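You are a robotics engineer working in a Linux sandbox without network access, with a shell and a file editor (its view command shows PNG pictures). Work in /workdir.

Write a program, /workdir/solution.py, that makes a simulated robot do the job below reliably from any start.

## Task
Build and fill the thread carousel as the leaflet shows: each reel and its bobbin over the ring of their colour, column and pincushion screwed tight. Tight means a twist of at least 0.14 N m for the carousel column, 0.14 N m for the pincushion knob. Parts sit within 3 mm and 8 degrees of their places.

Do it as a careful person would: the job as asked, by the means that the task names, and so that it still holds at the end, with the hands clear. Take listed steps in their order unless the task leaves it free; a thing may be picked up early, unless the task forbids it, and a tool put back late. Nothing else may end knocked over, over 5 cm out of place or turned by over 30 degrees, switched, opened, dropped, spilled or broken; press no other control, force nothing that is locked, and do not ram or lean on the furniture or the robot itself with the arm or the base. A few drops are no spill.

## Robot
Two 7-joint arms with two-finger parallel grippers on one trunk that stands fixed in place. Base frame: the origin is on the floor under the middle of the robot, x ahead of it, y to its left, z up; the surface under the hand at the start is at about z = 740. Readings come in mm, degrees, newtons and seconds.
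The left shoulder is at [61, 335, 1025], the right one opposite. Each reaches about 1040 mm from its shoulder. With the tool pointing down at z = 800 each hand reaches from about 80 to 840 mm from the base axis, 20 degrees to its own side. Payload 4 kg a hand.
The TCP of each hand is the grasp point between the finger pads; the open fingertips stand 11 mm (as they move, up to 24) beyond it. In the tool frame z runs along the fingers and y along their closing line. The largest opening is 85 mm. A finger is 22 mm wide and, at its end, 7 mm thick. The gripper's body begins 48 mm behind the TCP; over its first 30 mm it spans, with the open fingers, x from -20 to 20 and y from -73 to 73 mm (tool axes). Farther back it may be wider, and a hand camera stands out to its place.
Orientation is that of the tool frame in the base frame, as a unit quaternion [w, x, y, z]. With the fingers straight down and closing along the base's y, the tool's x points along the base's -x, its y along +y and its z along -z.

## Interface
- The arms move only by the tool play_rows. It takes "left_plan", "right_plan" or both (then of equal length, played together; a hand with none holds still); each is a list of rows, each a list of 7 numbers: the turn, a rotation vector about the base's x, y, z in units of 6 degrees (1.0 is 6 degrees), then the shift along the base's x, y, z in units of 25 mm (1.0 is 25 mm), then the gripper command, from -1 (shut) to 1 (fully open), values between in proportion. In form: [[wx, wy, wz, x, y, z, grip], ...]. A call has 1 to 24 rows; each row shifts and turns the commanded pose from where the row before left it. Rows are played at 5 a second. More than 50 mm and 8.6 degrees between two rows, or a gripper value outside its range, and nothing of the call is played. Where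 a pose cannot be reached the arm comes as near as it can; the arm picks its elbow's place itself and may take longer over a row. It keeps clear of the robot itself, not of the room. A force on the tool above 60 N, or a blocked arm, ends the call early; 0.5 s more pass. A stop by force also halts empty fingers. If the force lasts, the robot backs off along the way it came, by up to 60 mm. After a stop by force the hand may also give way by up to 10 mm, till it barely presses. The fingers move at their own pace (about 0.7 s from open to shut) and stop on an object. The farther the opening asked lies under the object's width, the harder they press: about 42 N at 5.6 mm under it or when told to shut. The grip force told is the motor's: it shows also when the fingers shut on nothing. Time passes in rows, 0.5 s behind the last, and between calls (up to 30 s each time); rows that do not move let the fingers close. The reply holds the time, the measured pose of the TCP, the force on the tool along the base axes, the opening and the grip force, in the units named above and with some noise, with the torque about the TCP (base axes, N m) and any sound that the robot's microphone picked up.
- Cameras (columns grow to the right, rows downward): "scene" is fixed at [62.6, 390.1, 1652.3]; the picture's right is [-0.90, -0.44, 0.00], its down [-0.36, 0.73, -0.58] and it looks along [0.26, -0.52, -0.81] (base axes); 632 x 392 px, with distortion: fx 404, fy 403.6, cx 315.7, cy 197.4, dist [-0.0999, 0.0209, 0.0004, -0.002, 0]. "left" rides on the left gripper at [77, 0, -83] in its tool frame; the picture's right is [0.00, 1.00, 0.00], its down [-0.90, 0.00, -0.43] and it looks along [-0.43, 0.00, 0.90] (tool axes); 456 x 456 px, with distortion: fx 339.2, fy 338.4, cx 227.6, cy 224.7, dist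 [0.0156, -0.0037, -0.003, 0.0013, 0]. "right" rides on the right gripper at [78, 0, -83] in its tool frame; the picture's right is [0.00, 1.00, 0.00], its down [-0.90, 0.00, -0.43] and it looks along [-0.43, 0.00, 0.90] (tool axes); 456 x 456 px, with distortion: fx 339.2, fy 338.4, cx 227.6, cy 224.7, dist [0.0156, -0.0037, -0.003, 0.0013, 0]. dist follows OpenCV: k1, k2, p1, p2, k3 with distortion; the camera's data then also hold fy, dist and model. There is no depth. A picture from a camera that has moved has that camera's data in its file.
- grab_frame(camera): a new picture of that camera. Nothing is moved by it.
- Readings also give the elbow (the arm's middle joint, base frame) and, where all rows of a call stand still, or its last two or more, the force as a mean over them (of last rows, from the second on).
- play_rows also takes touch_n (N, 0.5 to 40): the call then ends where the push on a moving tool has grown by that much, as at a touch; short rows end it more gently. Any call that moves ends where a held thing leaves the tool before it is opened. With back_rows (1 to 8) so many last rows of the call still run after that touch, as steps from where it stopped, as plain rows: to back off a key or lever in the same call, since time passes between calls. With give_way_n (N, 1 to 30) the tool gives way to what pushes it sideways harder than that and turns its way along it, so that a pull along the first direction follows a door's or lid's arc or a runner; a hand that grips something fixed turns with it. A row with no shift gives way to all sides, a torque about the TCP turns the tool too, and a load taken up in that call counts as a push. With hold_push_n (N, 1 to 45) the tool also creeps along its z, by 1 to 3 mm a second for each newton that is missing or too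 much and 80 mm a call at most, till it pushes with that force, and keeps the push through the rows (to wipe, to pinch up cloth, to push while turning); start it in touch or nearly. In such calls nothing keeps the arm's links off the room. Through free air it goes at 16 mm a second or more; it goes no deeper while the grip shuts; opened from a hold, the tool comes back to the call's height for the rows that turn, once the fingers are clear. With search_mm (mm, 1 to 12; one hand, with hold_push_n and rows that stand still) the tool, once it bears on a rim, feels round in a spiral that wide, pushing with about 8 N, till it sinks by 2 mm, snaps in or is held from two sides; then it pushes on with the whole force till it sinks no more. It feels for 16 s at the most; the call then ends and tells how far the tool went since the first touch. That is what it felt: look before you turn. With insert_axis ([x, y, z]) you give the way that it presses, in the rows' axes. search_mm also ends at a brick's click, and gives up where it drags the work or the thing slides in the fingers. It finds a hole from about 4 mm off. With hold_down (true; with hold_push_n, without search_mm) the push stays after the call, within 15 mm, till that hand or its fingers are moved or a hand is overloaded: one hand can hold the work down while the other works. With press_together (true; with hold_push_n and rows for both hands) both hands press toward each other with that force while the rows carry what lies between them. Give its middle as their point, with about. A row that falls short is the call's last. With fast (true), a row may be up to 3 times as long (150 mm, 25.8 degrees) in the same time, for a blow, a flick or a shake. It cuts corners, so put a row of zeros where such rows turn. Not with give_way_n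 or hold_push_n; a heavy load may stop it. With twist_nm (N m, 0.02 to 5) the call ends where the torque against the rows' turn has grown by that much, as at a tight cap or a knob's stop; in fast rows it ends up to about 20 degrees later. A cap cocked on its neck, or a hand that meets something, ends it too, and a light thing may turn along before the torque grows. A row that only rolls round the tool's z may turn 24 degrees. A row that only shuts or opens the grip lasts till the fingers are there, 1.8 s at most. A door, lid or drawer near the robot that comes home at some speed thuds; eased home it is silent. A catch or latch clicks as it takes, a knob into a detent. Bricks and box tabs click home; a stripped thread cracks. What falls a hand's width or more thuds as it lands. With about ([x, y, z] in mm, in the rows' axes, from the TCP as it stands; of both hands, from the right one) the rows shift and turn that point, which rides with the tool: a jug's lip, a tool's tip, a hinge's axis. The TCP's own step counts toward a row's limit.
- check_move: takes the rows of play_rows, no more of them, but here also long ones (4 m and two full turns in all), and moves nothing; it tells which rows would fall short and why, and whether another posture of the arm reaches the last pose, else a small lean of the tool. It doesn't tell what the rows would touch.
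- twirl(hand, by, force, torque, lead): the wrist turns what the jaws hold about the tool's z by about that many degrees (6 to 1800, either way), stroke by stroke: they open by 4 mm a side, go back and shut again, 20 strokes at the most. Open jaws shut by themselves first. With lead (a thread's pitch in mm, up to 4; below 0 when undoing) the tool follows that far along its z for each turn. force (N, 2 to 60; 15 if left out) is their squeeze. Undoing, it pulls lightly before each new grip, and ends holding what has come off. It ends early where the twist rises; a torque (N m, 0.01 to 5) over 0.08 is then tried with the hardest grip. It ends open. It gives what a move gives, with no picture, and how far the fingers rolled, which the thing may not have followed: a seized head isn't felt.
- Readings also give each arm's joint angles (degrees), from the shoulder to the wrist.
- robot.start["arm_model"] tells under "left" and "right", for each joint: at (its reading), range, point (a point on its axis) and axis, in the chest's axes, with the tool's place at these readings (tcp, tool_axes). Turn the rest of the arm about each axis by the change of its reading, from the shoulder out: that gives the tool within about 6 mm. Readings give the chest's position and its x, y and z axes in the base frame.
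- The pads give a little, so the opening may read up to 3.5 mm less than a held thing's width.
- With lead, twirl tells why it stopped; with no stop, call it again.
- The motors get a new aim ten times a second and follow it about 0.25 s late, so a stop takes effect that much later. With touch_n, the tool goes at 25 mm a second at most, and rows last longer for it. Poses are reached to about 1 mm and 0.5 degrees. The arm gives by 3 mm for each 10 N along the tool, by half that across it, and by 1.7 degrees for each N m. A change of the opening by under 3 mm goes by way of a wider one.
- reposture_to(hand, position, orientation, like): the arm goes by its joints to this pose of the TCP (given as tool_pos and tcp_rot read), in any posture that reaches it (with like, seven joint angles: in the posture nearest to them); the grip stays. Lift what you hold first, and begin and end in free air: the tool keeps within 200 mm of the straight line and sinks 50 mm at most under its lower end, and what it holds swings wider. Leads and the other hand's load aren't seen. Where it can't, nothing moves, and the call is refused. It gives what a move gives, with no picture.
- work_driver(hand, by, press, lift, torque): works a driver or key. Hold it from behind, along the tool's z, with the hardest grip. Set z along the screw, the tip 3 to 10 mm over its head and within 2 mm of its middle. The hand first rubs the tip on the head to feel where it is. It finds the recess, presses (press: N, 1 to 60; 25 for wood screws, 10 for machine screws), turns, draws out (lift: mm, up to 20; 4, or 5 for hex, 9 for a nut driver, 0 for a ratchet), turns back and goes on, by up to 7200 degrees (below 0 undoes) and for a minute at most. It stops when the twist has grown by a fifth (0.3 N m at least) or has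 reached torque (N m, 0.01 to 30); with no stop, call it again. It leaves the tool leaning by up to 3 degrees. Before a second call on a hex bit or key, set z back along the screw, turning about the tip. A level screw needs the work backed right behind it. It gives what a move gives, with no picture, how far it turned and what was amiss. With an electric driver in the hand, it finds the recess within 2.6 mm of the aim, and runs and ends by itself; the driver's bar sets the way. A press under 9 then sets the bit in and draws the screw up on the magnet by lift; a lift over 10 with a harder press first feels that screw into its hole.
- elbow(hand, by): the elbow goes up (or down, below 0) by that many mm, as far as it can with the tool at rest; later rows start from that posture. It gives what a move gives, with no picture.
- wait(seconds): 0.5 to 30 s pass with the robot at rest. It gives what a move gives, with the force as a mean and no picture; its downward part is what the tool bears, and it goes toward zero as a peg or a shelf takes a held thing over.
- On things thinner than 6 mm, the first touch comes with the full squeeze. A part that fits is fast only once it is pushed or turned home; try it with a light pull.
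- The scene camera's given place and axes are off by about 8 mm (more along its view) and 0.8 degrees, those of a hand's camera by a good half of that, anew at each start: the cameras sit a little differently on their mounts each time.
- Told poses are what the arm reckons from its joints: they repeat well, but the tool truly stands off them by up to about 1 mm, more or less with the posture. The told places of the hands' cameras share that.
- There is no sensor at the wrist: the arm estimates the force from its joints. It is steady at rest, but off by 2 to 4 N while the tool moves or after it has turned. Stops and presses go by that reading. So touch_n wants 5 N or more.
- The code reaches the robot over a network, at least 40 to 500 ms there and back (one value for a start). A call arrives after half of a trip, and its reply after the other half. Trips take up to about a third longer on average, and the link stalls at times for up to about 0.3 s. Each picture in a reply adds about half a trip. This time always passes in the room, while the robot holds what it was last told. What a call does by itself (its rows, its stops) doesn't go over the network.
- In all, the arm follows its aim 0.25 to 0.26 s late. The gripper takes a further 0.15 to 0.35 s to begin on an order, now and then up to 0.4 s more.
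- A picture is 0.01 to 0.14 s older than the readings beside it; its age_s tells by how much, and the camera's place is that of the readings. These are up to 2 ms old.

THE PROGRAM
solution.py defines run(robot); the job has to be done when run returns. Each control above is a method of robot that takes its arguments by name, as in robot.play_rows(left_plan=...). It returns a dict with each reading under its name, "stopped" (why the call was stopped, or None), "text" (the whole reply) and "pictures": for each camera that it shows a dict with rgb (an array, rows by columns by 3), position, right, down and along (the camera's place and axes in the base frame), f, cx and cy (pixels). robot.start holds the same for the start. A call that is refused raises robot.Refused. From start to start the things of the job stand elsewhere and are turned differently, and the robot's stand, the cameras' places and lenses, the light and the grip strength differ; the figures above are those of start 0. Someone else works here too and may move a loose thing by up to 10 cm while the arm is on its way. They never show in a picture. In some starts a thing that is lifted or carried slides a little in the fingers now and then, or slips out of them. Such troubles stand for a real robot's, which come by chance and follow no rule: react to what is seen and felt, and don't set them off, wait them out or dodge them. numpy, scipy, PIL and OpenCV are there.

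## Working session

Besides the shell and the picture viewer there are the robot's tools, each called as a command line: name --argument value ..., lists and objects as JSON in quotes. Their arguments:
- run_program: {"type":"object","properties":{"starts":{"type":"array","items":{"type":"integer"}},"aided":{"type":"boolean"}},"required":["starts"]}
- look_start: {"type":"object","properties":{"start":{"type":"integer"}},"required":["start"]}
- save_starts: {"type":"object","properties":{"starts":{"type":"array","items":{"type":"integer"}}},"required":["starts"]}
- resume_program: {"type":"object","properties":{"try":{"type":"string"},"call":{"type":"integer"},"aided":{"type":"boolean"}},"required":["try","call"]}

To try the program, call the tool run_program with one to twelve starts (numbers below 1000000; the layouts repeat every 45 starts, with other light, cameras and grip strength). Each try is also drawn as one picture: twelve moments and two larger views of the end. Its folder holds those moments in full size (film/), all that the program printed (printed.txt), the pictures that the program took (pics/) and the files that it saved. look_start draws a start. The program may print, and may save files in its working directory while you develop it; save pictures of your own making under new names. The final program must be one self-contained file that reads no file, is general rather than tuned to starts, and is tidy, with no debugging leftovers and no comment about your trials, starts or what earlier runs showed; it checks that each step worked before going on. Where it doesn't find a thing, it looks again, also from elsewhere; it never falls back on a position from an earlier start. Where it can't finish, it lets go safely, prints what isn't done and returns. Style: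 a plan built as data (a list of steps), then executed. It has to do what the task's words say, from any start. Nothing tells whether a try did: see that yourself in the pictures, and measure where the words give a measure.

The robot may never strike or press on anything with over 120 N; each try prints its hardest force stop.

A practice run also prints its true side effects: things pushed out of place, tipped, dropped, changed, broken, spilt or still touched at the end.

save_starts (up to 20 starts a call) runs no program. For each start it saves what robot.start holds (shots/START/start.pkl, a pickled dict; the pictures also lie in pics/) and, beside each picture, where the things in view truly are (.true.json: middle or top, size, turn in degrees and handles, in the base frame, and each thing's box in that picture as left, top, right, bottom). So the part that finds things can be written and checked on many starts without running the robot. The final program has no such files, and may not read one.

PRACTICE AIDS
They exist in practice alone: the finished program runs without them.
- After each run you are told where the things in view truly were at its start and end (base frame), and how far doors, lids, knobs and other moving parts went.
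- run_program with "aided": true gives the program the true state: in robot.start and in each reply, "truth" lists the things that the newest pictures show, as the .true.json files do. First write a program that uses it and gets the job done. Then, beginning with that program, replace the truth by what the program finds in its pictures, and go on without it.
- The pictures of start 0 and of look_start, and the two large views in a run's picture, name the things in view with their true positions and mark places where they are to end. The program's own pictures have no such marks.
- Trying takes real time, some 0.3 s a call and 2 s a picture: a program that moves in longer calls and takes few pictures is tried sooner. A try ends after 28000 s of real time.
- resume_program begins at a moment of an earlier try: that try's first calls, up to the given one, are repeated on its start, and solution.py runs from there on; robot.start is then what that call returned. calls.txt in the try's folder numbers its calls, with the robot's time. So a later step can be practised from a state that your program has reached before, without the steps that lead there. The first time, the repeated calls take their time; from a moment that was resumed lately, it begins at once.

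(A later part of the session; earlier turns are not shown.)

```bash
cd /workdir; cat src/b_vision.py
```

```text
# ---------------------------------------------------------------- pictures

CAMERA_PLACE = np.array([77.2, 0, -83.2])
CAMERA_AXES = np.array([[0, 1, 0], [-0.9028, 0, -0.43], [-0.43, 0, 0.9028]]).T
DEPTHS = np.r_[1:6:1.0, 6:30:2.5, 30:110:6]
ON_LEVEL = (5, 5, 0.02, 0.05, 0.05, 10)  # the slack of a thing that rests on flat ground
ON_AXLE = (4, 4, 0.2, 0.1, 0.1, 5)
Outline = namedtuple("Outline", "points pixels normals share")


def sample(image, pixels):
    flat = pixels.reshape(-1, 2).astype(np.float32)
    rows = np.zeros((len(flat) // 512 + 1, 512, 2), np.float32)
    rows.reshape(-1, 2)[:len(flat)] = flat
    values = cv2.remap(image, rows, None, cv2.INTER_LINEAR)
    return values.reshape(-1, *image.shape[2:])[:len(flat)].reshape(*pixels.shape[:-1], *image.shape[2:])


class View:
    """A hand camera's picture, with what is needed to compare shapes with it."""

    def __init__(self, picture, tcp, gap):
        self.rgb = picture["rgb"].astype(np.float32)
        self.focal = np.array([picture["f"], picture["fy"]])
        self.centre = np.array([picture["cx"], picture["cy"]])
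        self.lens = np.asarray(picture["dist"], float)
        u, _, v = np.linalg.svd(np.stack([picture["right"], picture["down"], picture["along"]], 1))
        self.tool_R, self.tool_t = u @ v @ CAMERA_AXES.T, np.asarray(tcp, float)
        self.mount(np.zeros(6))
        self.boxes = gripper_boxes(gap) + [[-1.2], [1.2]]
        dx, dy = (cv2.Scharr(self.rgb, -1, a, 1 - a) / 32 for a in (1, 0))
        xx, yy, xy = (dx * dx).sum(2), (dy * dy).sum(2), (dx * dy).sum(2)
        floor = 12 + 0.003 * cv2.blur(self.rgb.max(2), (9, 9)) ** 2
        self.grain = cv2.GaussianBlur(np.dstack([xx - yy, 2 * xy]) / (xx + yy + floor)[..., None], (0, 0), 0.8)
        self.paints, self.load = {}, None

    def mount(self, error):
        """Put the camera where it is on its mount: `error` is a shift and a turn in its own axes."""
        axes = self.tool_R @ CAMERA_AXES
        self.R, self.eye = axes @ turn(error[3:]), self.tool_t + self.tool_R @ CAMERA_PLACE + axes @ error[:3]

    def from_tool(self):
        """This view, with the tool's frame as its world."""
        view = copy.copy(self)
        view.R, view.eye = self.tool_R.T @ self.R, (self.eye - self.tool_t) @ self.tool_R
        view.tool_R, view.tool_t, view.load = np.eye(3), np.zeros(3), None
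        return view

    def read_colours(self, white):
        glare = ramp(self.rgb[..., 1], 220, 245)
        rgb = (self.rgb / (white + glare[..., None] * (1 - white))).astype(np.float32)
        hue, sat, _ = cv2.split(cv2.cvtColor(cv2.GaussianBlur(rgb, (0, 0), 0.6), cv2.COLOR_RGB2HSV))
        least = rgb.min(2).clip(0, 255).astype(np.uint8)
        strokes = (np.ones((1, 51)), np.ones((51, 1)), np.eye(37), np.eye(37)[::-1])
        streaks = np.max([cv2.morphologyEx(least, cv2.MORPH_OPEN, k.astype(np.uint8)) for k in strokes], 0)

        def hued(low, high, fade, full):
            off = abs(wrap(hue - (low + high) / 2)) - (high - low) / 2
            return ramp(off, fade, 0) * ramp(sat / (1 - 0.55 * glare), 0.12, full)

        grey = ramp(sat, 0.32, 0.2)
        paints = dict(red=hued(-12, 6, 8, 0.42), yellow=hued(42, 55 + 10 * glare, 7, 0.48),
                      green=hued(100, 155, 18, 0.25), blue=hued(215, 240, 14, 0.3), teal=hued(172, 202, 14, 0.22),
                      wood=hued(27, 39 + 15 * glare, 8, 0.27) * ramp(sat, 0.75, 0.6),
                      brown=hued(8, 24, 10, 0.25) * ramp(sat, 0.75, 0.6),
                      white=grey * ramp(least / (cv2.medianBlur(least, 91) + 6.0), 1.05, 1.35),
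                      speck=grey * ramp(least / (streaks + 6.0), 1.03, 1.4))
        paints["pale"] = np.maximum(paints["wood"], ramp(self.rgb[..., 0], 235, 248) * ramp(least, 170, 200))
        paints["bare"] = np.maximum(ramp(sat, 0.27, 0.15), paints["teal"])
        self.paints = {name: image.astype(np.float32) for name, image in paints.items()}

    def project(self, points):
        q = (points - self.eye) @ self.R
        depth = np.maximum(q[..., 2], 1)
        x, y = np.clip(q[..., 0] / depth, -1.5, 1.5), np.clip(q[..., 1] / depth, -1.5, 1.5)
        k1, k2, p1, p2, k3 = self.lens
        r2 = x * x + y * y
        bulge = 1 + r2 * (k1 + r2 * (k2 + r2 * k3))
        return np.stack([x * bulge + 2 * p1 * x * y + p2 * (r2 + 2 * x * x),
                         y * bulge + p1 * (r2 + 2 * y * y) + 2 * p2 * x * y], -1) * self.focal + self.centre

    def across(self, points, along):
        """Pixels of points on an edge, and the edge's normals in the picture."""
        pixels = self.project(points)
        return pixels, unit(self.project(points + 0.01 * along) - pixels)[:, ::-1] * [-1, 1]

    def scale(self, point):
        return self.focal[0] / max((point - self.eye) @ self.R[:, 2], 30)

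    def shows(self, points, others=()):
        """Which points are in the frame, and hidden neither by the fingers nor by other things."""
        pixels = self.project(points)
        u, v = pixels.T
        shown = (u > 3) & (v > 3) & (u < self.rgb.shape[1] - 4) & (v < self.rgb.shape[0] - 4)
        rays = points - self.eye
        low = np.flatnonzero(shown & (v > self.centre[1] - 10))
        if len(low):
            slopes = 1 / (rays[low] @ self.tool_R + 1e-9).T[:, None]
            a, b = (self.boxes - (self.eye - self.tool_t) @ self.tool_R).transpose(1, 2, 0)[..., None] * slopes
            enter, leave = np.minimum(a, b).max(0), np.maximum(a, b).min(0)
            shown[low] = ~((enter < leave) & (enter < 1) & (leave > 0)).any(0)
        others = [*others, self.load] if self.load else others
        return shown & self.sees_past(points, others) if others else shown

    def sees_past(self, points, others):
        rays = points - self.eye
        shown = np.ones(len(points), bool)
        length, rays = norm(rays), unit(rays)
        for other in others:
            passing = rays @ (other.middle - self.eye)
            chord = other.size ** 2 - norm(other.middle - self.eye) ** 2 + passing ** 2
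            near = np.flatnonzero(shown & (chord > 0) & (passing - other.size < length - 1))
            if len(near):
                reach = passing[near, None] + np.sqrt(chord[near, None]) * np.linspace(-1, 1, int(other.size / 2) + 8)
                reach = np.minimum(reach, length[near, None] - 1.5)
                shown[near] = other.distance(self.eye + rays[near, None] * reach[..., None]).min(1) > -0.3
        return shown

    def steps(self, pixels, normals, reach):
        """The colour gradient along each normal, and the offsets at which it is taken."""
        offsets = np.arange(-reach - 1.5, reach + 1.51, 0.25)
        lines = pixels[:, None] + offsets[:, None] * normals[:, None]
        side = (normals[:, ::-1] * [0.8, -0.8])[:, None]
        profile = sample(self.rgb, np.stack([lines - side, lines, lines + side])).mean(0)
        return norm(profile[:, 6:] - profile[:, :-6]) / 1.5, offsets[3:-3]


def nearest_edge(gradient, offsets, reach):
    """For each row of gradients, the offset and the height of its best peak."""
    inner = gradient[:, 1:-1]
    peaks = inner * (inner >= gradient[:, 2:]) * (inner >= gradient[:, :-2]) * (abs(offsets[1:-1]) <= reach)
    best = (peaks * np.exp(-0.5 * (offsets[1:-1] / reach) ** 2)).argmax(1)
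    height = peaks[np.arange(len(best)), best]
    weight = np.maximum(gradient - 0.7 * height[:, None], 0) * (abs(offsets - offsets[best + 1, None]) < 1.2)
    return weight @ offsets / (weight.sum(1) + 1e-9), height


def solve(misfit, x, stiffness, softness, rounds=3):
    """Robust Gauss-Newton: shrink the weighted misfits, while `stiffness` holds x toward zero."""
    for _ in range(rounds):
        r, weight = misfit(x)
        slope = np.stack([misfit(x + d)[0] - r for d in np.eye(len(x)) * 0.01], 1) / 0.01
        weighted = slope.T * weight / (1 + (r / softness) ** 2)
        x = x - np.linalg.solve(weighted @ slope + stiffness, weighted @ r + stiffness @ x)
    return x


def agreement(grain, pixels, normals):
    """How well the edges at these pixels run square to the normals, summed."""
    wanted = np.c_[normals[:, 0] ** 2 - normals[:, 1] ** 2, 2 * normals[:, 0] * normals[:, 1]]
    return (sample(grain, pixels) * wanted).sum((-1, -2))


def calibrate(views):
    """A camera's error on its mount, from the edges of the open finger pads, and its white."""
    lines = [((11, 49.25, -1), (11, 49.25, -24.5), 14), ((11, 44.16, 6), (11, 44.16, -24.5), 16),
             ((-11, 42.65, 5), (-11, 42.65, -20.5), 14), ((6, 42.65, 11), (-6, 42.65, 11), 8),
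             ((11, 44.7, 7.65), (11, 48.2, 7.65), 4), ((11, 44.9, -26.5), (11, 48.5, -26.5), 5),
             ((10, 44.16, -26.5), (6.5, 44.16, -26.5), 3)]
    points = np.vstack([np.linspace(a, b, n) * [1, side, 1] for side in (1, -1) for a, b, n in lines])
    along = np.vstack([np.tile(np.subtract(b, a), (n, 1)) * [1, side, 1] for side in (1, -1) for a, b, n in lines])
    first = views[0]

    def pads(error):
        first.mount(error)
        return first.across(points @ first.tool_R.T + first.tool_t, along @ first.tool_R.T)

    grain = cv2.GaussianBlur(np.mean([view.grain for view in views], 0), (0, 0), 0.6)
    shifts = grid(np.arange(-51, 52, 1.5), np.arange(-51, 52, 1.5))[:, None]
    trials = []
    for x, z in grid([-7, 0, 7], np.arange(-15, 16, 1.5)):
        pixels, normals = pads(np.array([x, 0, z, 0, 0, 0]))
        scores = agreement(grain, pixels[::2] + shifts, normals[::2])
        trials.append((scores.max(), pixels + shifts[scores.argmax()]))
    goal = max(trials, key=lambda trial: trial[0])[1]
    error = solve(lambda x: ((pads(x)[0] - goal).ravel(), 1), np.zeros(6), np.diag([0, 0, 0, 900, 900, 900]), 50)
    for reach, held in ((4, 9), (3, 9), (2, 1), (2, 0.3)):
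        pixels, normals = pads(error)
        steps = [view.steps(pixels, normals, reach) for view in views]
        gradient = np.mean([g / np.maximum(g.max(1, keepdims=True), 12) for g, _ in steps], 0)
        offset, height = nearest_edge(gradient, steps[0][1], reach)
        goal = pixels + offset[:, None] * normals
        error = solve(lambda x: (((pads(x)[0] - goal) * normals).sum(1), height ** 2), error,
                      np.diag([0, 0, 0, held, held, held]), 0.2 * reach)
    colours = np.vstack([view.rgb[:230:4, ::4].reshape(-1, 3) for view in views])
    colours = colours[(colours.max(1) > 35) & (colours.max(1) < 245)]
    white = np.mean([view.rgb[390:430, np.r_[:30, -30:0]].mean((0, 1)) for view in views], 0)
    for limit in (0.2, 0.12, 0.08):
        balanced = colours / white
        greys = colours[np.ptp(balanced, axis=1) < limit * balanced.max(1)]
        white = np.median(greys / greys.mean(1, keepdims=True), 0)
    return error, white


# ---------------------------------------------------------------- matching shapes with pictures

def unhidden(thing, points, view, others):
    """Which of a thing's own points (in its frame) the view can see."""
    rays = unit((view.eye - thing.t) @ thing.R - points)
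    depths = DEPTHS[DEPTHS < 2 * thing.size]
    solid = thing.shape.bodies if thing.kind == "small tier" else thing.shape.bodies[:1]
    free = np.all([body.distance(points[:, None] + rays[:, None] * depths[:, None]).min(1) > -0.3
                   for body in solid], 0)
    shown = free.copy()
    shown[free] = view.shows(points[free] @ thing.R.T + thing.t, others)
    return shown, shown.sum() / max(free.sum(), 1)


def outline(thing, view, others, plain=False):
    eye = (view.eye - thing.t) @ thing.R
    spacing = max(2.5 / view.scale(thing.middle), thing.size / 18)
    edges = [body.edges(eye, spacing) for body in thing.shape.bodies[:1 if plain else None]]
    points, along = (np.vstack(column) for column in zip(*edges))
    shown, share = unhidden(thing, points, view, others)
    pixels, normals = view.across(points[shown] @ thing.R.T + thing.t, along[shown] @ thing.R.T)
    return Outline(points[shown], pixels, normals, share)


def evidence(thing, view, others, moves, plain):
    """How well the view bears the thing out, after each of these moves; and how much of it shows."""
    line = outline(thing, view, others, plain)
    if len(line.points) < 8:
        return np.zeros(len(moves)), 0
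    shifts = (view.project(thing.middle + moves) - view.project(thing.middle))[:, None]
    edges = agreement(view.grain, line.pixels + shifts, line.normals) / len(line.points)
    points, normals, paints = (np.concatenate(column) for column in
                               zip(*(body.skin for body in thing.shape.bodies[:1 if plain else None])))
    weight = (normals * unit((view.eye - thing.t) @ thing.R - points)).sum(1)
    facing = np.flatnonzero(weight > 0)
    facing = facing[unhidden(thing, points[facing], view, others)[0]]
    pixels, paints, weight = view.project(points[facing] @ thing.R.T + thing.t), paints[facing], weight[facing]
    inside, total = 0, 1e-6
    for paint in set(paints) - {None, "steel"}:
        these = paints == paint
        image = view.paints[thing.colour if paint in ("own", "face") else paint]
        found = sample(image, pixels[these] + shifts) @ weight[these] / weight[these].sum()
        worth = np.sqrt(weight[these].sum())
        inside, total = inside + worth * (np.minimum(3 * found, 1) if paint == "face" else found), total + worth
    hull = cv2.convexHull(line.pixels.astype(np.float32))[:, 0]
    rim = hull + unit(hull - hull.mean(0)) * 4
    spill = sample(view.paints[thing.colour or thing.shape.paint], rim + shifts).mean(1)
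    return edges + 0.5 * inside / total - (0.1 if thing.kind == "peg" else 0.3) * spill * line.share ** 4, line.share


def best_move(thing, views, others, moves, plain=False):
    """The thing after the move that suits the views best, with its score."""
    scores, shares = zip(*(evidence(thing, view, others, moves, plain) for view in views))
    total = np.dot(shares, scores) / (sum(shares) + 0.15)
    return thing.at(thing.R, thing.t + moves[total.argmax()], total.max())


def score(thing, views, others):
    return best_move(thing, views, others, np.zeros((1, 3))).score


def best_of(things):
    return max(things, key=lambda thing: thing.score)


def level_moves(span, step):
    ticks = np.arange(-(span // step), span // step + 1) * step
    return grid(ticks, ticks, [0])


def refine(thing, views, others, slack, prior=None, axes=np.eye(3), reaches=(3, 2, 1.5)):
    """Fit the pose to the edges. `slack` tells how far it may shift along and turn about `axes`."""
    prior = prior or thing
    stiffness = np.diag(1 / np.square(slack, dtype=float))
    x = np.r_[(thing.middle - prior.middle) @ axes, turn_of(thing.R @ prior.R.T) @ axes]

    def posed(x):
        return prior.about_middle(turn(axes @ x[3:]) @ prior.R, prior.middle + axes @ x[:3])

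    for reach in reaches:
        found = []
        for view in views:
            line = outline(posed(x), view, others)
            if len(line.points) >= 8:
                offset, height = nearest_edge(*view.steps(line.pixels, line.normals, reach), reach)
                weight = height ** 2 / (height ** 2 + 36) * min(1, 60 / len(height)) * 2
                found.append((view, line, line.pixels + offset[:, None] * line.normals, weight))

        def misfit(x):
            trial = posed(x)
            return (np.concatenate([((view.project(line.points @ trial.R.T + trial.t) - goal) * line.normals).sum(1)
                                    for view, line, goal, _ in found]), np.concatenate([f[3] for f in found]))

        if found:
            x = solve(misfit, x, stiffness, 0.4 * reach, 2)
    return best_move(posed(x), views, others, np.zeros((1, 3)))


def best_spin(thing, views, others, angles=None):
    """Turn a thing about its axis till its rings, dots or studs match."""
    period = thing.shape.period
    if not period:
        return thing
    if angles is None:
        angles = wrap(np.arange(0, period, min(12, 300 / thing.shape.radius)), period)
    return best_of(best_move(thing.at(thing.R @ turn(a * UP), thing.t), views, others, level_moves(1, 1))
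                   for a in angles)


def best_views(views, point, others, count):
    """The views that show most of the space round a point, the nearest first."""
    probes = point + grid([-14, 0, 14], [-14, 0, 14], [8])
    worth = [view.shows(probes, others).mean() * view.scale(point) for view in views]
    return [views[i] for i in np.argsort(worth)[::-1][:count] if worth[i] > 0]


def track(thing, views, others, span, slack):
    """The pose of a thing that is known but for a small shift on the level."""
    pixel = 1 / max(view.scale(thing.middle) for view in views)
    return refine(best_move(thing, views, others, level_moves(span, max(pixel, span / 12))), views, others, slack)


def track_spin(thing, views, others, span, angles):
    """The pose of a part of the carousel, which may also have spun by one of these angles."""
    still = track(thing, views, others, span, ON_AXLE)
    spun = refine(best_spin(still, views, others, angles), views, others, ON_AXLE)
    return spun if spun.score > still.score + 0.02 else still


def best_lean(thing, hole, views, others):
    """The pose of a thing that stands loosely in a hole."""
    leans = [lean for lean in level_moves(6, 1) if norm(lean) < 5.7]
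    rough = best_of(best_move(thing.at(turn(lean), hole), views, others, level_moves(1.4, 0.7)) for lean in leans)
    found = refine(rough, views, others, (1, 1, 0.1, 1, 1, 1), reaches=(2, 1.5))
    return found.at(aligning(UP, found.point(found.shape.height) - hole), hole)


def rest_poses(thing, spot, floors, tilts):
    """The ways in which the thing may rest at a spot, on floors of these heights."""
    shape = thing.shape
    for tilt in tilts:
        propped = 0 < tilt < 85
        if propped and len(floors) == 1:
            continue
        step = 360 if tilt in (0, 180) else 45 if tilt < 45 else min(30, 500 / shape.height)
        for direction in np.arange(0, 180 if tilt == 90 and shape.reversible else 360, step):
            R = tilted(direction, tilt)
            lowest = ((shape.bodies[0].skin[0] - shape.height / 2 * UP) @ R[2]).min()
            for floor in floors[:1] if propped else floors:
                yield thing.about_middle(R, np.r_[spot[:2], floor - lowest])


def locate(thing, spot, views, others, floors, span, tilts=None, keep=3):
    """The resting pose near a spot that suits the views best."""
    pixel = 1 / max(view.scale(spot) for view in views)
    moves = level_moves(span, max(1.5 * pixel, span / 10))
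    trials = [best_move(pose, views, others, moves, plain=True)
              for pose in rest_poses(thing, spot, floors, tilts or thing.shape.tilts)]
    trials.sort(key=lambda t: -t.score)
    chosen = trials[:keep] + [t for t in trials[keep:] if t.tilt < 1][:1]
    results = []
    for trial in chosen:
        if 85 < trial.tilt < 100 and thing.shape.height > 80:
            trial = best_move(trial, views, others, np.arange(-45, 45)[:, None] * trial.axis, plain=True)
        trial = best_move(trial, views, others, level_moves(2 * pixel, pixel), plain=True)
        trial = best_spin(trial, views, others)
        if abs(wrap(trial.tilt, 90)) < 1:
            results.append(refine(trial, views, others, ON_LEVEL))
            results[-1].score += 0.02
        if 1 < trial.tilt < 179:
            results.append(refine(trial, views, others, (5, 5, 1.5, 8, 8, 10)))
    return best_of(results)
```

```bash
cd /workdir; cat src/c_bench.py
```

```text
# ---------------------------------------------------------------- the table and what stands on it

CELL = 3.0
CELLS = grid(np.arange(170, 950, CELL), np.arange(-640, 640, CELL), [0]).reshape(260, -1, 3)
DECKS = {"mat": MAT, "rack": 16, "foot": 20, "large tier": 14, "small tier": 8}  # flat tops that things may lie on
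SEEN, SURE = 0.5, 0.85  # the scores at which a match counts, and at which the search ends


def cell_of(points):
    index = np.clip((points[..., :2] - CELLS[0, 0, :2]) / CELL + 0.5, 0, np.subtract(CELLS.shape[:2], 1)).astype(int)
    return index[..., 0], index[..., 1]


class Bench:
    """What is known of the table: the mats, the things on it, the leaflet, and where others' things lie.

    The bounds round the leaflet and others' things are drawn wide; `leeway` takes them back for a part close by.
    """

    def __init__(self):
        self.mats, self.things = [], []
        self.leaflet, self.leeway = None, 0
        self.foreign = np.zeros(CELLS.shape[:2])
        self.mounds = np.zeros(CELLS.shape[:2])

    def of_kind(self, kind, colour=None):
        return [t for t in self.things if t.kind == kind and colour in (None, t.colour)]

    def besides(self, *things):
        return [t for t in self.things if t not in things]

    def floors(self, spot, reach, without=None):
        """The heights that the ground may have within reach of a spot."""
        ring = np.r_[spot[:2], 0] + reach * toward(np.arange(0, 360, 30))
        heights = np.full(len(ring), TABLE)
        for deck in self.mats + self.besides(without):
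            if deck.kind in DECKS and deck.tilt < 3:
                top = deck.t[2] + DECKS[deck.kind]
                heights = np.where(deck.distance(ring + (top - 4) * UP) < 0, np.maximum(heights, top), heights)
        return list(np.unique(heights.round(1)))

    def widen(self):
        self.leeway = min(self.leeway + 8, 32)

    def vacant(self, point):
        return (self.foreign[cell_of(point)] <= self.leeway and self.before_leaflet(point) > 8
                and all(t.distance(point) > 2 for t in self.things))

    def mark_foreign(self, area, margin, height):
        """Keep out of an area, and above a mound that rises from `margin` outside its rim."""
        inset = CELL * (cv2.distanceTransform(area, cv2.DIST_L2, 3) - cv2.distanceTransform(1 - area, cv2.DIST_L2, 3))
        self.foreign = np.maximum(self.foreign, inset)
        self.mounds = np.maximum(self.mounds, TABLE + np.minimum(1.5 * (inset + margin), height))

    def over_mounds(self, points):
        return (points[..., 2] - self.mounds[cell_of(points)]) / 1.8 + self.leeway

    def before_leaflet(self, points):
        """The distance of points from the leaning leaflet; below 0 behind it."""
        foot, facing = self.leaflet
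        q = points - foot
        beside = np.maximum(abs(q @ np.cross(UP, facing)) - 300, 0)
        front = q @ facing * np.cos(np.radians(25)) + q[..., 2] * np.sin(np.radians(25))
        return np.max([front, np.where(beside > 0, beside, front), q[..., 2] - 300], 0) + self.leeway


class Plan:
    """The views' colours laid out as seen from above, at one height."""

    def __init__(self, views, height, others=()):
        self.points = (CELLS + height * UP).reshape(-1, 3)
        self.layers = [(view, np.flatnonzero(view.shows(self.points, others))) for view in views]

    def hide(self, thing):
        self.layers = [(view, cells[view.sees_past(self.points[cells], [thing])]) for view, cells in self.layers]

    @property
    def cover(self):
        cells = np.concatenate([cells for _, cells in self.layers])
        return np.bincount(cells, minlength=len(self.points)).reshape(CELLS.shape[:2])

    def of(self, paint):
        total = np.zeros(len(self.points))
        for view, cells in self.layers:
            total[cells] += sample(view.paints[paint], view.project(self.points[cells]))
        return (total.reshape(CELLS.shape[:2]) / np.maximum(self.cover, 1)).astype(np.float32)

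    def spots(self, paint, radius, count):
        """The middles of the clearest patches of this colour and size, on bare ground."""
        def blur(image, size):
            return cv2.GaussianBlur(image, (0, 0), size / CELL)
        colour, seen = self.of(paint), (self.cover > 0).astype(np.float32)
        bare = blur(self.of("bare"), radius + 12) / (blur(seen, radius + 12) + 0.01)
        strength = (blur(colour, 0.55 * radius) - blur(colour, 1.4 * radius)) * ramp(bare, 0.15, 0.45)
        peak = (strength == cv2.dilate(strength, np.ones((7, 7)))) & (strength > 0.01)
        return CELLS[peak][np.argsort(-strength[peak])][:count]


def teal_patches(views):
    """The outlines, on the table, of the patches that may be mats; the largest first."""
    teal = cv2.morphologyEx((Plan(views, TABLE + MAT).of("teal") > 0.45).astype(np.uint8), cv2.MORPH_OPEN,
                            np.ones((4, 4)))
    contours = sorted(cv2.findContours(teal, cv2.RETR_EXTERNAL, cv2.CHAIN_APPROX_NONE)[0], key=cv2.contourArea)
    return [CELLS[c[:, 0, 1], c[:, 0, 0]] for c in contours[::-1] if cv2.contourArea(c) * CELL ** 2 > 3000]


def find_block(kind, spot, height, views, others, span):
    trials = (best_move(Thing(kind, None, turn(yaw * UP), np.r_[spot[:2], height]), views, others,
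                        level_moves(span, 3)) for yaw in np.arange(-14, 15, 2))
    return refine(best_of(trials), views, others, (5, 5, 0.3, 0.02, 0.02, 5), reaches=(5, 3, 2))


def find_leaflet(views, rack):
    """The leaflet's lower edge, behind the rack: a straight line with brighter paper beyond it."""
    best = (-np.inf, None, None)
    for yaw in np.arange(-12, 12.1, 1):
        facing = -toward(yaw)
        lines = grid(np.arange(60, 230, 2), np.arange(-190, 150, 10), [0]) @ turn(yaw * UP).T
        points = lines + np.r_[rack.t[:2], TABLE]
        steps, counts = np.zeros(len(points)), np.zeros(len(points))
        for view in views:
            shown = view.shows(points)
            paper, ground = (sample(view.rgb, view.project(points[shown] + d * facing)).min(1) + 5 for d in (-2, 4))
            steps[shown] += np.clip(np.log(paper / ground), -0.5, 0.5)
            counts[shown] += 1
        scores = (steps / np.maximum(counts, 1)).reshape(85, -1).mean(1)
        if scores.max() > best[0]:
            best = (scores.max(), np.r_[rack.t[:2], TABLE] - facing * (60 + 2 * scores.argmax()), facing)
    return best[1:]


def find_cloth(plan):
    """The area that the yellow cloth covers."""
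    yellow = cv2.morphologyEx((plan.of("yellow") > 0.3).astype(np.uint8), cv2.MORPH_CLOSE, np.ones((3, 3)))
    core = cv2.morphologyEx(yellow, cv2.MORPH_OPEN, cv2.getStructuringElement(cv2.MORPH_ELLIPSE, (9, 9)))
    count, labels, stats, _ = cv2.connectedComponentsWithStats(core)
    if count < 2:
        return core
    heap = (labels == 1 + stats[1:, cv2.CC_STAT_AREA].argmax()).astype(np.uint8)
    for _ in range(5):
        heap |= cv2.dilate(heap, np.ones((3, 3))) & yellow
    return heap | cv2.dilate(heap, np.ones((41, 21))) & (plan.cover == 0)


def find_next_table(plan, rack):
    """The area from where, beyond the rack, the ground turns to wood."""
    share = plan.of("wood").sum(0) / ((plan.cover > 0).sum(0) + 20)
    edge = CELLS[0, (share > 0.4) & (CELLS[0, :, 1] < rack.t[1]), 1].max(initial=-np.inf)
    return (CELLS[..., 1] <= edge).astype(np.uint8)


def find_loose(bench, thing, views, plan):
    """Matches for a loose thing, on the table and the mats, where no other thing is known to be."""
    shape, found = thing.shape, []
    paint = thing.colour or {"white": "speck"}.get(shape.paint, shape.paint)
    spots = plan.spots(paint, max(shape.radius, 8), 60) + (TABLE + 10) * UP
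    for spot in itertools.islice(filter(bench.vacant, spots), 8):
        near = best_views(views, spot, bench.things, 3)
        if near:
            match = locate(thing, spot, near, bench.things, bench.floors(spot, shape.radius + 8), 10 + thing.size / 4)
            if bench.vacant(match.middle):
                found.append(match)
        if found and found[-1].score > SURE:
            break
    return found


def find_fallen(bench, thing, views):
    """Matches for a thing below where it was last known to be, also on top of other things."""
    matches = (locate(thing, spot, views, bench.things, bench.floors(spot, 25), 22, keep=2)
               for spot in thing.middle + level_moves(40, 40))
    return [match for match in matches if bench.vacant(match.middle)]


def find_pegs(rack, views, others):
    """The pegs that stand in the rack."""
    pegs = [Thing("peg", None, np.eye(3), rack.t + rack.R[:, 1] * y) for y in (90, 30, -30, -90)]
    for peg in pegs:
        near = best_views(views, peg.point(70), others, 3)
        peg.take_pose(refine(best_move(peg, near, others, level_moves(5, 1)), near, others,
                             (3, 3, 0.5, 0.5, 0.5, 1)))
    return pegs


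LOOSE = [("foot", None), ("large tier", None), ("small tier", None), ("column", None),
         *(("reel", c) for c in COLOURS), ("knob", None), *(("bobbin", c) for c in COLOURS), ("washer", None),
         *[("thimble", None)] * 3]


def read_bench(views):
    """All that these views of the whole table show."""
    bench, patches = Bench(), teal_patches(views)[:2]
    if not patches:
        raise Mishap("the mats are not to be found")
    for patch in patches:
        spot = (patch.min(0) + patch.max(0)) / 2
        bench.mats.append(find_block("mat", spot, TABLE, views, (), 30))
    brown = Plan(views, TABLE + MAT + 16).of("brown")
    bar = cv2.blur(brown, (73, 9)) - cv2.blur(brown, (73, 27))
    bar *= np.min([mat.distance(CELLS + (TABLE + 4) * UP) for mat in bench.mats], 0) < 0
    rack = find_block("rack", CELLS.reshape(-1, 3)[bar.argmax()], TABLE + MAT, views, (), 15)
    bench.leaflet = find_leaflet(views, rack)
    bench.things = [rack]
    bench.things += find_pegs(rack, views, [rack])
    plan = Plan(views, TABLE + 16, bench.things)
    bench.mark_foreign(find_next_table(plan, rack), -40, 130)
    for kind, colour in LOOSE:
        thing = Thing(kind, colour, np.eye(3), np.zeros(3))
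        found = best_of([thing, *find_loose(bench, thing, views, plan)])
        if found.score > SEEN:
            bench.things.append(found)
            plan.hide(found)
        if kind == "knob":
            bench.mark_foreign(find_cloth(plan), 10, 100)
    return bench
```

```bash
cd /workdir; cat src/d_arm.py src/e_planner.py
```

```text
# ---------------------------------------------------------------- the arms
# A pose is six numbers: the TCP's place, the tool's lean from straight down (a turn about the base's
# x and y), and the compass direction in which its camera stands out.

SHOULDERS = {"left": np.array([61.0, 335, 1025]), "right": np.array([61.0, -335, 1025])}
UPPER_ARM, FOREARM, HAND = 420.8, 314.4, 309.0
SHORTEST, LONGEST = 250.0, 724.0  # from the shoulder to the wrist
DOWN = np.diag([1.0, -1, -1])
RISE = np.array([0, 0, 1.0, 0, 0, 0])
ROLL = np.array([0, 0, 0, 0, 0, 1.0])
WIDE = 85.0


def axes_of(poses):
    return turn(poses[..., 3:] * [1, 1, 0]) @ turn(poses[..., 3:] * UP) @ DOWN


def pose_of(R, t, hand):
    back = -R[..., 2]
    lean = unit(np.cross(UP, back)) * angle_between(back, UP)[..., None]
    heading = bearing(t + HAND * back - SHOULDERS[hand])
    compass = heading + wrap(bearing((turn(-lean) @ R)[..., 0]) - heading)
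    return np.concatenate([t, lean[..., :2], compass[..., None]], -1)


def strain(poses, hand):
    """A cost that grows as the joints come near their ends, with the elbow up; infinite beyond them."""
    _, y, z = np.moveaxis(axes_of(poses), -1, 0)
    wrist = poses[..., :3] - HAND * z - SHOULDERS[hand]
    span, out, hinge = norm(wrist), unit(wrist), unit(np.cross(UP, wrist))
    along = np.minimum((UPPER_ARM ** 2 - FOREARM ** 2 + span ** 2) / (2 * span), UPPER_ARM)[..., None]
    forearm = wrist - along * out - np.sqrt(UPPER_ARM ** 2 - along ** 2) * np.cross(out, hinge)
    knuckle, bend = unit(np.cross(forearm, z)), angle_between(forearm, z)
    swing = poses[..., 5] - bearing(wrist)
    roll = np.degrees(np.arctan2((np.cross(knuckle, y) * z).sum(-1), -(knuckle * y).sum(-1)))
    roll = np.maximum(abs(swing + wrap(roll - swing)), abs(swing))
    beside = np.maximum(abs(wrist[..., 1] + SHOULDERS[hand][1]) - abs(SHOULDERS[hand][1]), 0)
    from_trunk = np.hypot(norm(wrist[..., ::2]), beside)
    near = np.array([ramp(span, 685, LONGEST), ramp(span, 290, SHORTEST), ramp(bend, 98, 113), ramp(bend, 24, 10),
                     ramp(angle_between(hinge, knuckle), 70, 120), ramp(roll, 115, 160), ramp(from_trunk, 260, 170)])
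    return np.where(near.max(0) < 1, 3 * (near ** 2).sum(0) + (roll / 160) ** 2, np.inf)


def within_reach(poses, hand):
    """The poses, shifted toward or away from the shoulder as far as the arm's length asks."""
    wrist = poses[:, :3] - HAND * axes_of(poses)[..., 2] - SHOULDERS[hand]
    wanted = np.sqrt(np.maximum(np.clip(norm(wrist), SHORTEST, LONGEST) ** 2 - wrist[:, 2] ** 2, 1))
    return poses + np.pad(unit(wrist[:, :2]) * wanted[:, None] - wrist[:, :2], ((0, 0), (0, 4)))


def line(start, goal, step, swing=7.5):
    """Poses on a straight way, the start left out."""
    change = goal - start
    count = int(max(norm(change[:3]) / step, (norm(change[3:5]) + abs(change[5])) / swing)) + 1
    return np.linspace(start, goal, count + 1)[1:]


def through(marks, step):
    """Poses on a way from mark to mark, the first left out."""
    return np.vstack([line(a, b, step) for a, b in zip(marks, marks[1:]) if norm(a - b) > 0.01] or marks[-1:])


class Arm:
    """One arm with its gripper and camera.

    `load` is the thing that it holds, in tool axes, and `source` the grasp by which it takes it.
    """

    def __init__(self, robot, hand):
        self.robot, self.hand = robot, hand
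        self.home = np.array([330, 1.5 * SHOULDERS[hand][1], 1040, 0, 0, 0])
        self.opening, self.load, self.source, self.camera = WIDE, None, None, None
        self.refused = []
        self.read(robot.start)

    def read(self, reply):
        self.R = Rotation.from_quat(np.roll(reply[f"{self.hand}_tcp_rot"], -1)).as_matrix()
        self.t = np.array(reply[f"{self.hand}_tool_pos"], float)
        self.pose = pose_of(self.R, self.t, self.hand)
        self.gap, self.squeeze = reply[f"{self.hand}_finger_gap"], reply[f"{self.hand}_grasp_force"]
        return reply

    @property
    def carried(self):
        return self.load.placed_by(self.R, self.t)

    def holds(self, thing):
        return abs(self.gap - thing.shape.grip[0] + 1) < 4 and self.squeeze > 4

    def pose_for(self, axis, underside):
        """The pose that brings the held thing's underside to a point, with its axis as given."""
        R = aligning(self.carried.axis, axis) @ self.R
        return pose_of(R, underside - R @ self.load.t, self.hand)

    def rows(self, way):
        poses = np.vstack([self.pose, way])
        R = axes_of(poses)
        grip = np.full(len(way), np.clip(2 * self.opening / WIDE - 1, -1, 1))
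        return np.c_[turn_of(R[1:] @ R[:-1].transpose(0, 2, 1)) / 6, np.diff(poses[:, :3], axis=0) / 25, grip].tolist()

    def can_follow(self, way):
        some = np.unique(np.linspace(len(way) - 1, 0, 16).astype(int))
        return "fall short" not in self.robot.check_move(**{f"{self.hand}_plan": self.rows(way[some])})["text"]

    def play(self, way, **options):
        """Follow the poses; tell why the arm stopped, if it did."""
        for first in range(0, len(way), 24):
            reply = self.read(self.robot.play_rows(**{f"{self.hand}_plan": self.rows(way[first:first + 24])},
                                                   **options))
            if self.load and not self.holds(self.load):
                raise Mishap(f"the {self.load} slipped out of the fingers")
            if reply["stopped"]:
                return reply["stopped"]
        return None

    def follow(self, way):
        stopped = self.play(way)
        if stopped or norm(self.t - way[-1, :3]) > 6 or norm(self.pose[3:] - way[-1, 3:]) > 4:
            self.refused.append(way[-1])
            raise Mishap(f"the {self.hand} hand did not get where it should")

    def feel_toward(self, goal, force):
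        """Go gently toward a pose; tell whether something was touched on the way."""
        return bool(self.play(line(self.pose, goal, 5), touch_n=force))

    def press(self, way, force, **options):
        self.play(way, hold_push_n=force, insert_axis=[0, 0, -1], **options)

    def set_fingers(self, opening):
        self.opening = float(np.clip(opening, 0, WIDE))
        self.read(self.robot.play_rows(**{f"{self.hand}_plan": self.rows(self.pose[None])}))

    def open_wide(self):
        if self.opening < WIDE:
            self.set_fingers(WIDE)

    def go_home(self):
        """Take the plain posture, elbow up, clear of the work."""
        self.read(self.robot.reposture_to(hand=self.hand, position=self.home[:3].tolist(), orientation=[0, 1, 0, 0],
                                          like=[0, 25, -20, 85, 10, 72, -20]))

    def look(self):
        view = View(self.robot.grab_frame(camera=self.hand)["pictures"][self.hand], self.t, self.gap)
        return self.develop(view) if self.camera else view

    def develop(self, view):
        error, white = self.camera
        view.mount(error)
        view.read_colours(white)
        return view

    def check_load(self, views):
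        """See whether the held thing has slid or swung between the pads, and if so, how it sits now."""
        views, pads = [view.from_tool() for view in views], 12 * UP
        firm = refine(self.load, views, (), (0.8, 0.5, 0.4, 0.4, 0.8, 3), reaches=(2, 1.5))
        moves = grid(np.arange(-9, 10), [0], np.arange(-8, 15))
        swung = (self.load.seen_from(np.eye(3), pads).placed_by(turn([0, a, 0]), pads) for a in range(-24, 25, 3))
        slid = refine(best_of(best_move(trial, views, (), moves) for trial in swung), views, (),
                      (3, 0.5, 3, 0.4, 5, 3))
        moved = norm(slid.middle - self.load.middle) > 3 or angle_between(slid.axis, self.load.axis) > 5
        if moved and slid.score > max(firm.score + 0.05, SEEN):
            self.load = slid


# ---------------------------------------------------------------- ways to hold things and to get about

PLAY = 8.0  # by how much the fingers open beyond a thing's width
SPINS = np.arange(0, 360, 15.0)
LEANS = (0, 7, 14, 22, 30, 40, 50, 58, 66, 74, 90, 115, 125, 180)
BODY = np.array([[(30, -13, -114), (98, 13, -90)], [(62, -13, -90), (98, 13, -83)],
                 [(-56, -25, -118), (-31, 25, -82)], [(35, -45, -165), (80, 45, -135)]])
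Hold = namedtuple("Hold", "cost lean R t")  # the tool's pose in the frame of the thing that it holds
Grasp = namedtuple("Grasp", "cost pose thing")
Transfer = namedtuple("Transfer", "cost arm pick place")


@functools.lru_cache(None)
def hand_points(gap):
    """Points on the hand and the wrist, in tool axes, and the room that each wants to spare."""
    sets = []
    for (low, high), spare in zip([*gripper_boxes(gap), *BODY], [0, 0, 1, 1, 3] * 2 + [3] + [4] * len(BODY)):
        points = grid(*(np.linspace(a, b, int((b - a) / (5 + 2.5 * spare)) + 2) for a, b in zip(low, high)))
        sets.append((points[((points == low) | (points == high)).any(1)], spare))
    angle, back = grid(np.arange(0, 360, 30), np.arange(100, 370, 18)).T
    sets.append((np.where(back < 250, 38, 46)[:, None] * toward(angle) - back[:, None] * UP, 6))
    return np.vstack([p for p, _ in sets]), np.concatenate([np.full(len(p), spare) for p, spare in sets])


class Space:
    """The room among the things on the bench. Those in `under` may be grazed, like the table."""

    def __init__(self, bench, things, under=()):
        self.bench, self.under = bench, [*bench.mats, *under]
        self.things = [t for t in things if t not in under]
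        self.middles = np.array([t.middle for t in self.things])
        self.reaches = np.array([t.size + 25 for t in self.things])

    def above_ground(self, points):
        return min(points[:, 2].min() - TABLE, *(t.distance(points).min() for t in self.under))

    def room(self, points, spare):
        least = (np.minimum(self.bench.before_leaflet(points) - 5, self.bench.over_mounds(points)) - spare).min()
        near = cdist(self.middles, points) < self.reaches[:, None]
        for i in np.flatnonzero(near.any(1)):
            least = min(least, (self.things[i].distance(points[near[i]]) - spare[near[i]]).min())
        return least

    def clear(self, poses, cloud, margin):
        placed = (cloud[0] @ R.T + pose[:3] for R, pose in zip(axes_of(poses), poses))
        return all(self.room(points, cloud[1]) > margin and self.above_ground(points) > margin for points in placed)

    def crowding(self, pose, thing):
        """A cost for how close the hand comes to other things as it sinks onto this one."""
        width = thing.shape.grip[0]
        points, spare = hand_points(width + PLAY)
        points = (points + (fingertips(width) - fingertips(width + PLAY)) * UP) @ axes_of(pose).T + pose[:3]
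        if self.above_ground(points) < 0.5 or thing.distance(points).min() < 0.5:
            return np.inf
        room = min(self.room(points + rise * UP, spare) for rise in (0, 22, 45))
        return np.inf if room < -3 else max(8 - room, 0) ** 2 / 12 + 4 * max(1.5 - room, 0)


def space_round(bench, thing, without):
    others = bench.besides(without)
    skin = thing.shape.bodies[0].skin[0] @ thing.R.T + thing.t
    beneath = skin[skin[:, 2] < skin[:, 2].min() + 1.5] - 3 * UP
    return Space(bench, others, [t for t in others if t.distance(beneath).min() < -0.7])


@functools.lru_cache(None)
def ways_to_hold(kind):
    """The ways for the pads to lie along a thing's axis, the surest first."""
    shape = SHAPES[kind]
    width, low, high = shape.grip
    tip, stretch, found = fingertips(width), np.linspace(low, high, 60)[:, None] * UP, []
    heights = np.linspace(low + 3.7, high - 0.7, int(np.clip((high - low) / 3, 1, 7)))
    for lean in sorted({sign * lean for lean in LEANS for sign in (1, -1)} - {-180}):
        R = turn([0, lean, 0]) @ DOWN
        insets = (2.7,) if abs(wrap(lean, 180)) < 35 else (2.3, 7, 12)
        for height, inset, aside in itertools.product(heights, insets, (0, -4, 4, -7.5, 7.5)):
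            t = height * UP - R @ (aside, 0, tip - inset)
            x, _, z = ((stretch - t) @ R).T
            touched = (abs(x) < 10) & (z < tip) & (z > tip - 32)
            share = touched.mean() * (high - low) / min(high - low, 24)
            if share > 0.2 and shape.bodies[0].distance(hand_points(width + 6)[0] @ R.T + t).min() > 0.5:
                cost = 6 * max(1 - share, 0) ** 2 + (x[touched].mean() / 7) ** 2 + min(abs(lean) / 18, 3) ** 2
                found.append(Hold(cost + 0.01 * (high - height), abs(lean), R, t))
    return sorted(found, key=lambda hold: hold.cost)


def shunned(arm, poses):
    """A cost for poses like those that the arm could not take."""
    return sum(15 * ((norm(poses[:, :2] - pose[:2]) < 40) & (norm(poses[:, 3:] - pose[3:]) < 20))
               for pose in arm.refused)


def best_grasp(arm, choices, hold, spins, rise, bound):
    """The cheapest pose with this hold on one of the choices, each a thing with the space round it."""
    best = Grasp(bound, None, None)
    for thing, space in choices:
        frames = thing.R @ turn(spins[:, None] * UP)
        R, t = frames @ hold.R, thing.t + frames @ hold.t
        tips = t + R[..., 2] * fingertips(thing.shape.grip[0])
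        low = tips[:, 2] - abs(R[:, 2, :2]) @ (11, thing.shape.grip[0] / 2 + 10)
        possible = (R[:, 2, 2] < (0.02 if thing.kind == "peg" else -0.26)) & (low > TABLE)
        if not possible.any():
            continue
        poses = pose_of(R[possible], t[possible], arm.hand)
        costs = np.maximum(strain(poses, arm.hand), strain(poses + rise * RISE, arm.hand)) + shunned(arm, poses)
        costs += (norm(poses[:, 3:5]) / 40) ** 2 + np.minimum(norm(poses[:, 3:] - arm.pose[3:]), 60) / 150
        for cost, pose in sorted(zip(costs, poses), key=lambda option: option[0]):
            if cost >= best.cost:
                break
            best = min(best, Grasp(cost + space.crowding(pose, thing), pose, thing), key=lambda g: g.cost)
    return best


def best_transfer(bench, arms, thing, goals, rise, max_lean, keep_spin=False, in_place_of=None):
    """The cheapest way to take a thing and bring it to one of the goals. `arms` maps each arm to a cost."""
    ends = [thing, thing.about_middle(thing.R @ DOWN, thing.middle)] if thing.shape.reversible else [thing]
    sources = [(end, space_round(bench, end, in_place_of or thing)) for end in ends]
    targets = [(goal, space_round(bench, goal, in_place_of or thing)) for goal in goals]
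    level = bearing(np.cross(UP, thing.axis) @ thing.R if thing.tilt > 4 else thing.R[0])
    steps = int(thing.shape.period // 15) if keep_spin else 1
    best = Transfer(60, None, None, None)
    for hold, arm, first in itertools.product(ways_to_hold(thing.kind), arms, range(steps)):
        left = best.cost - hold.cost - arms[arm]
        if left > 0 and hold.lean <= max_lean:
            spins = SPINS[first::steps] + level
            picks = [best_grasp(arm, [source], hold, sign * spins, 50, left) for source, sign in zip(sources, (1, -1))]
            pick = min(picks, key=lambda grasp: grasp.cost)
            if pick.thing:
                place = best_grasp(arm, targets, hold, spins if keep_spin else SPINS, rise, left - pick.cost)
                if place.thing:
                    best = Transfer(hold.cost + arms[arm] + pick.cost + place.cost, arm, pick, place)
    return best if best.arm else None


def free_spots(bench, thing):
    """Places on flat ground, on and between the mats, with the most room round them."""
    corners = np.vstack([mat.t + grid([-110, 110], [-90, 90], [0]) @ mat.R.T for mat in bench.mats])
    spots = grid(*(np.arange(a, b, 20) for a, b in zip(corners.min(0)[:2], corners.max(0)[:2])), [TABLE + 15])
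    spots = spots[[len(bench.floors(spot, thing.size + 20)) == 1 for spot in spots]]
    room = np.min([t.distance(spots) for t in bench.besides(thing)] + [TABLE - bench.mounds[cell_of(spots)]], 0)
    worth = np.where(room > thing.size + 25, np.minimum(room, 130) - 0.15 * norm(spots - (430, 0, TABLE)), -np.inf)
    chosen = []
    while len(chosen) < 7 and worth.max() > -np.inf:
        chosen.append(spots[worth.argmax()])
        worth[norm(spots - chosen[-1]) < 80] = -np.inf
    return [np.r_[spot[:2], bench.floors(spot, 1)[0]] for spot in chosen]


def viewpoint(space, arm, point, compass, distance):
    """A pose that aims the camera at a point, from about that side and that distance."""
    way = bearing(point - SHOULDERS[arm.hand])
    lean, heading, extra = grid([0, 12, 25, 38, -12, -25], SPINS + compass, [0, 35, 70]).T
    R = turn(-lean[:, None] * toward(way + 90)) @ turn(heading[:, None] * UP) @ DOWN
    eyes = point - (R @ CAMERA_AXES[:, 2]) * (distance + extra)[:, None]
    poses = pose_of(R, eyes - R @ CAMERA_PLACE, arm.hand)
    costs = strain(poses, arm.hand) + shunned(arm, poses) + abs(wrap(heading - compass)) / 25 + abs(lean) / 15
    costs += extra / 30 + 10 * (angle_between(eyes - point, UP) > 45)
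    for i in np.argsort(costs)[:np.isfinite(costs).sum()]:
        if space.clear(poses[i:i + 1], hand_points(WIDE), 15):
            return poses[i]
    raise Mishap(f"the {arm.hand} camera cannot be brought over {point[:2].round()}")


def raised(pose, height, lean=1):
    return np.r_[pose[:2], height, lean * pose[3:5], pose[5]]


def route(space, arm, goal, possible):
    """The lowest possible way to a pose that has room to spare.

    It leads straight there; or up, across and down; or does so with the tool set upright for the crossing.
    """
    points, spare = hand_points(round(arm.opening))
    if arm.load:
        skin = np.vstack([body.skin[0] for body in arm.load.shape.bodies]) @ arm.load.R.T + arm.load.t
        points, spare = np.vstack([points, skin]), np.r_[spare, np.zeros(len(skin))]
    start = arm.pose
    heights = np.arange(max(start[2], goal[2]), 1100, 15)
    leaning = [[start, goal]] + [[raised(start, z), raised(goal, z)] for z in heights]
    upright = [[start + lift * RISE, raised(start, z, 0), raised(goal, z, 0), goal + lift * RISE]
               for lift in (20, 50, 90) for z in heights]
    for crossings in (leaning, upright):
        for marks in crossings:
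            if space.clear(within_reach(np.vstack([marks[0], through(marks, 15)]), arm.hand), (points, spare), 14):
                way = through([start, *marks, goal], 30 if arm.load else 42)
                way = np.vstack([within_reach(way, arm.hand)[:-1], goal])
                if possible(way):
                    return way
                break
    arm.refused.append(goal)
    raise Mishap(f"there is no way for the {arm.hand} hand to {goal[:3].round()}")
```

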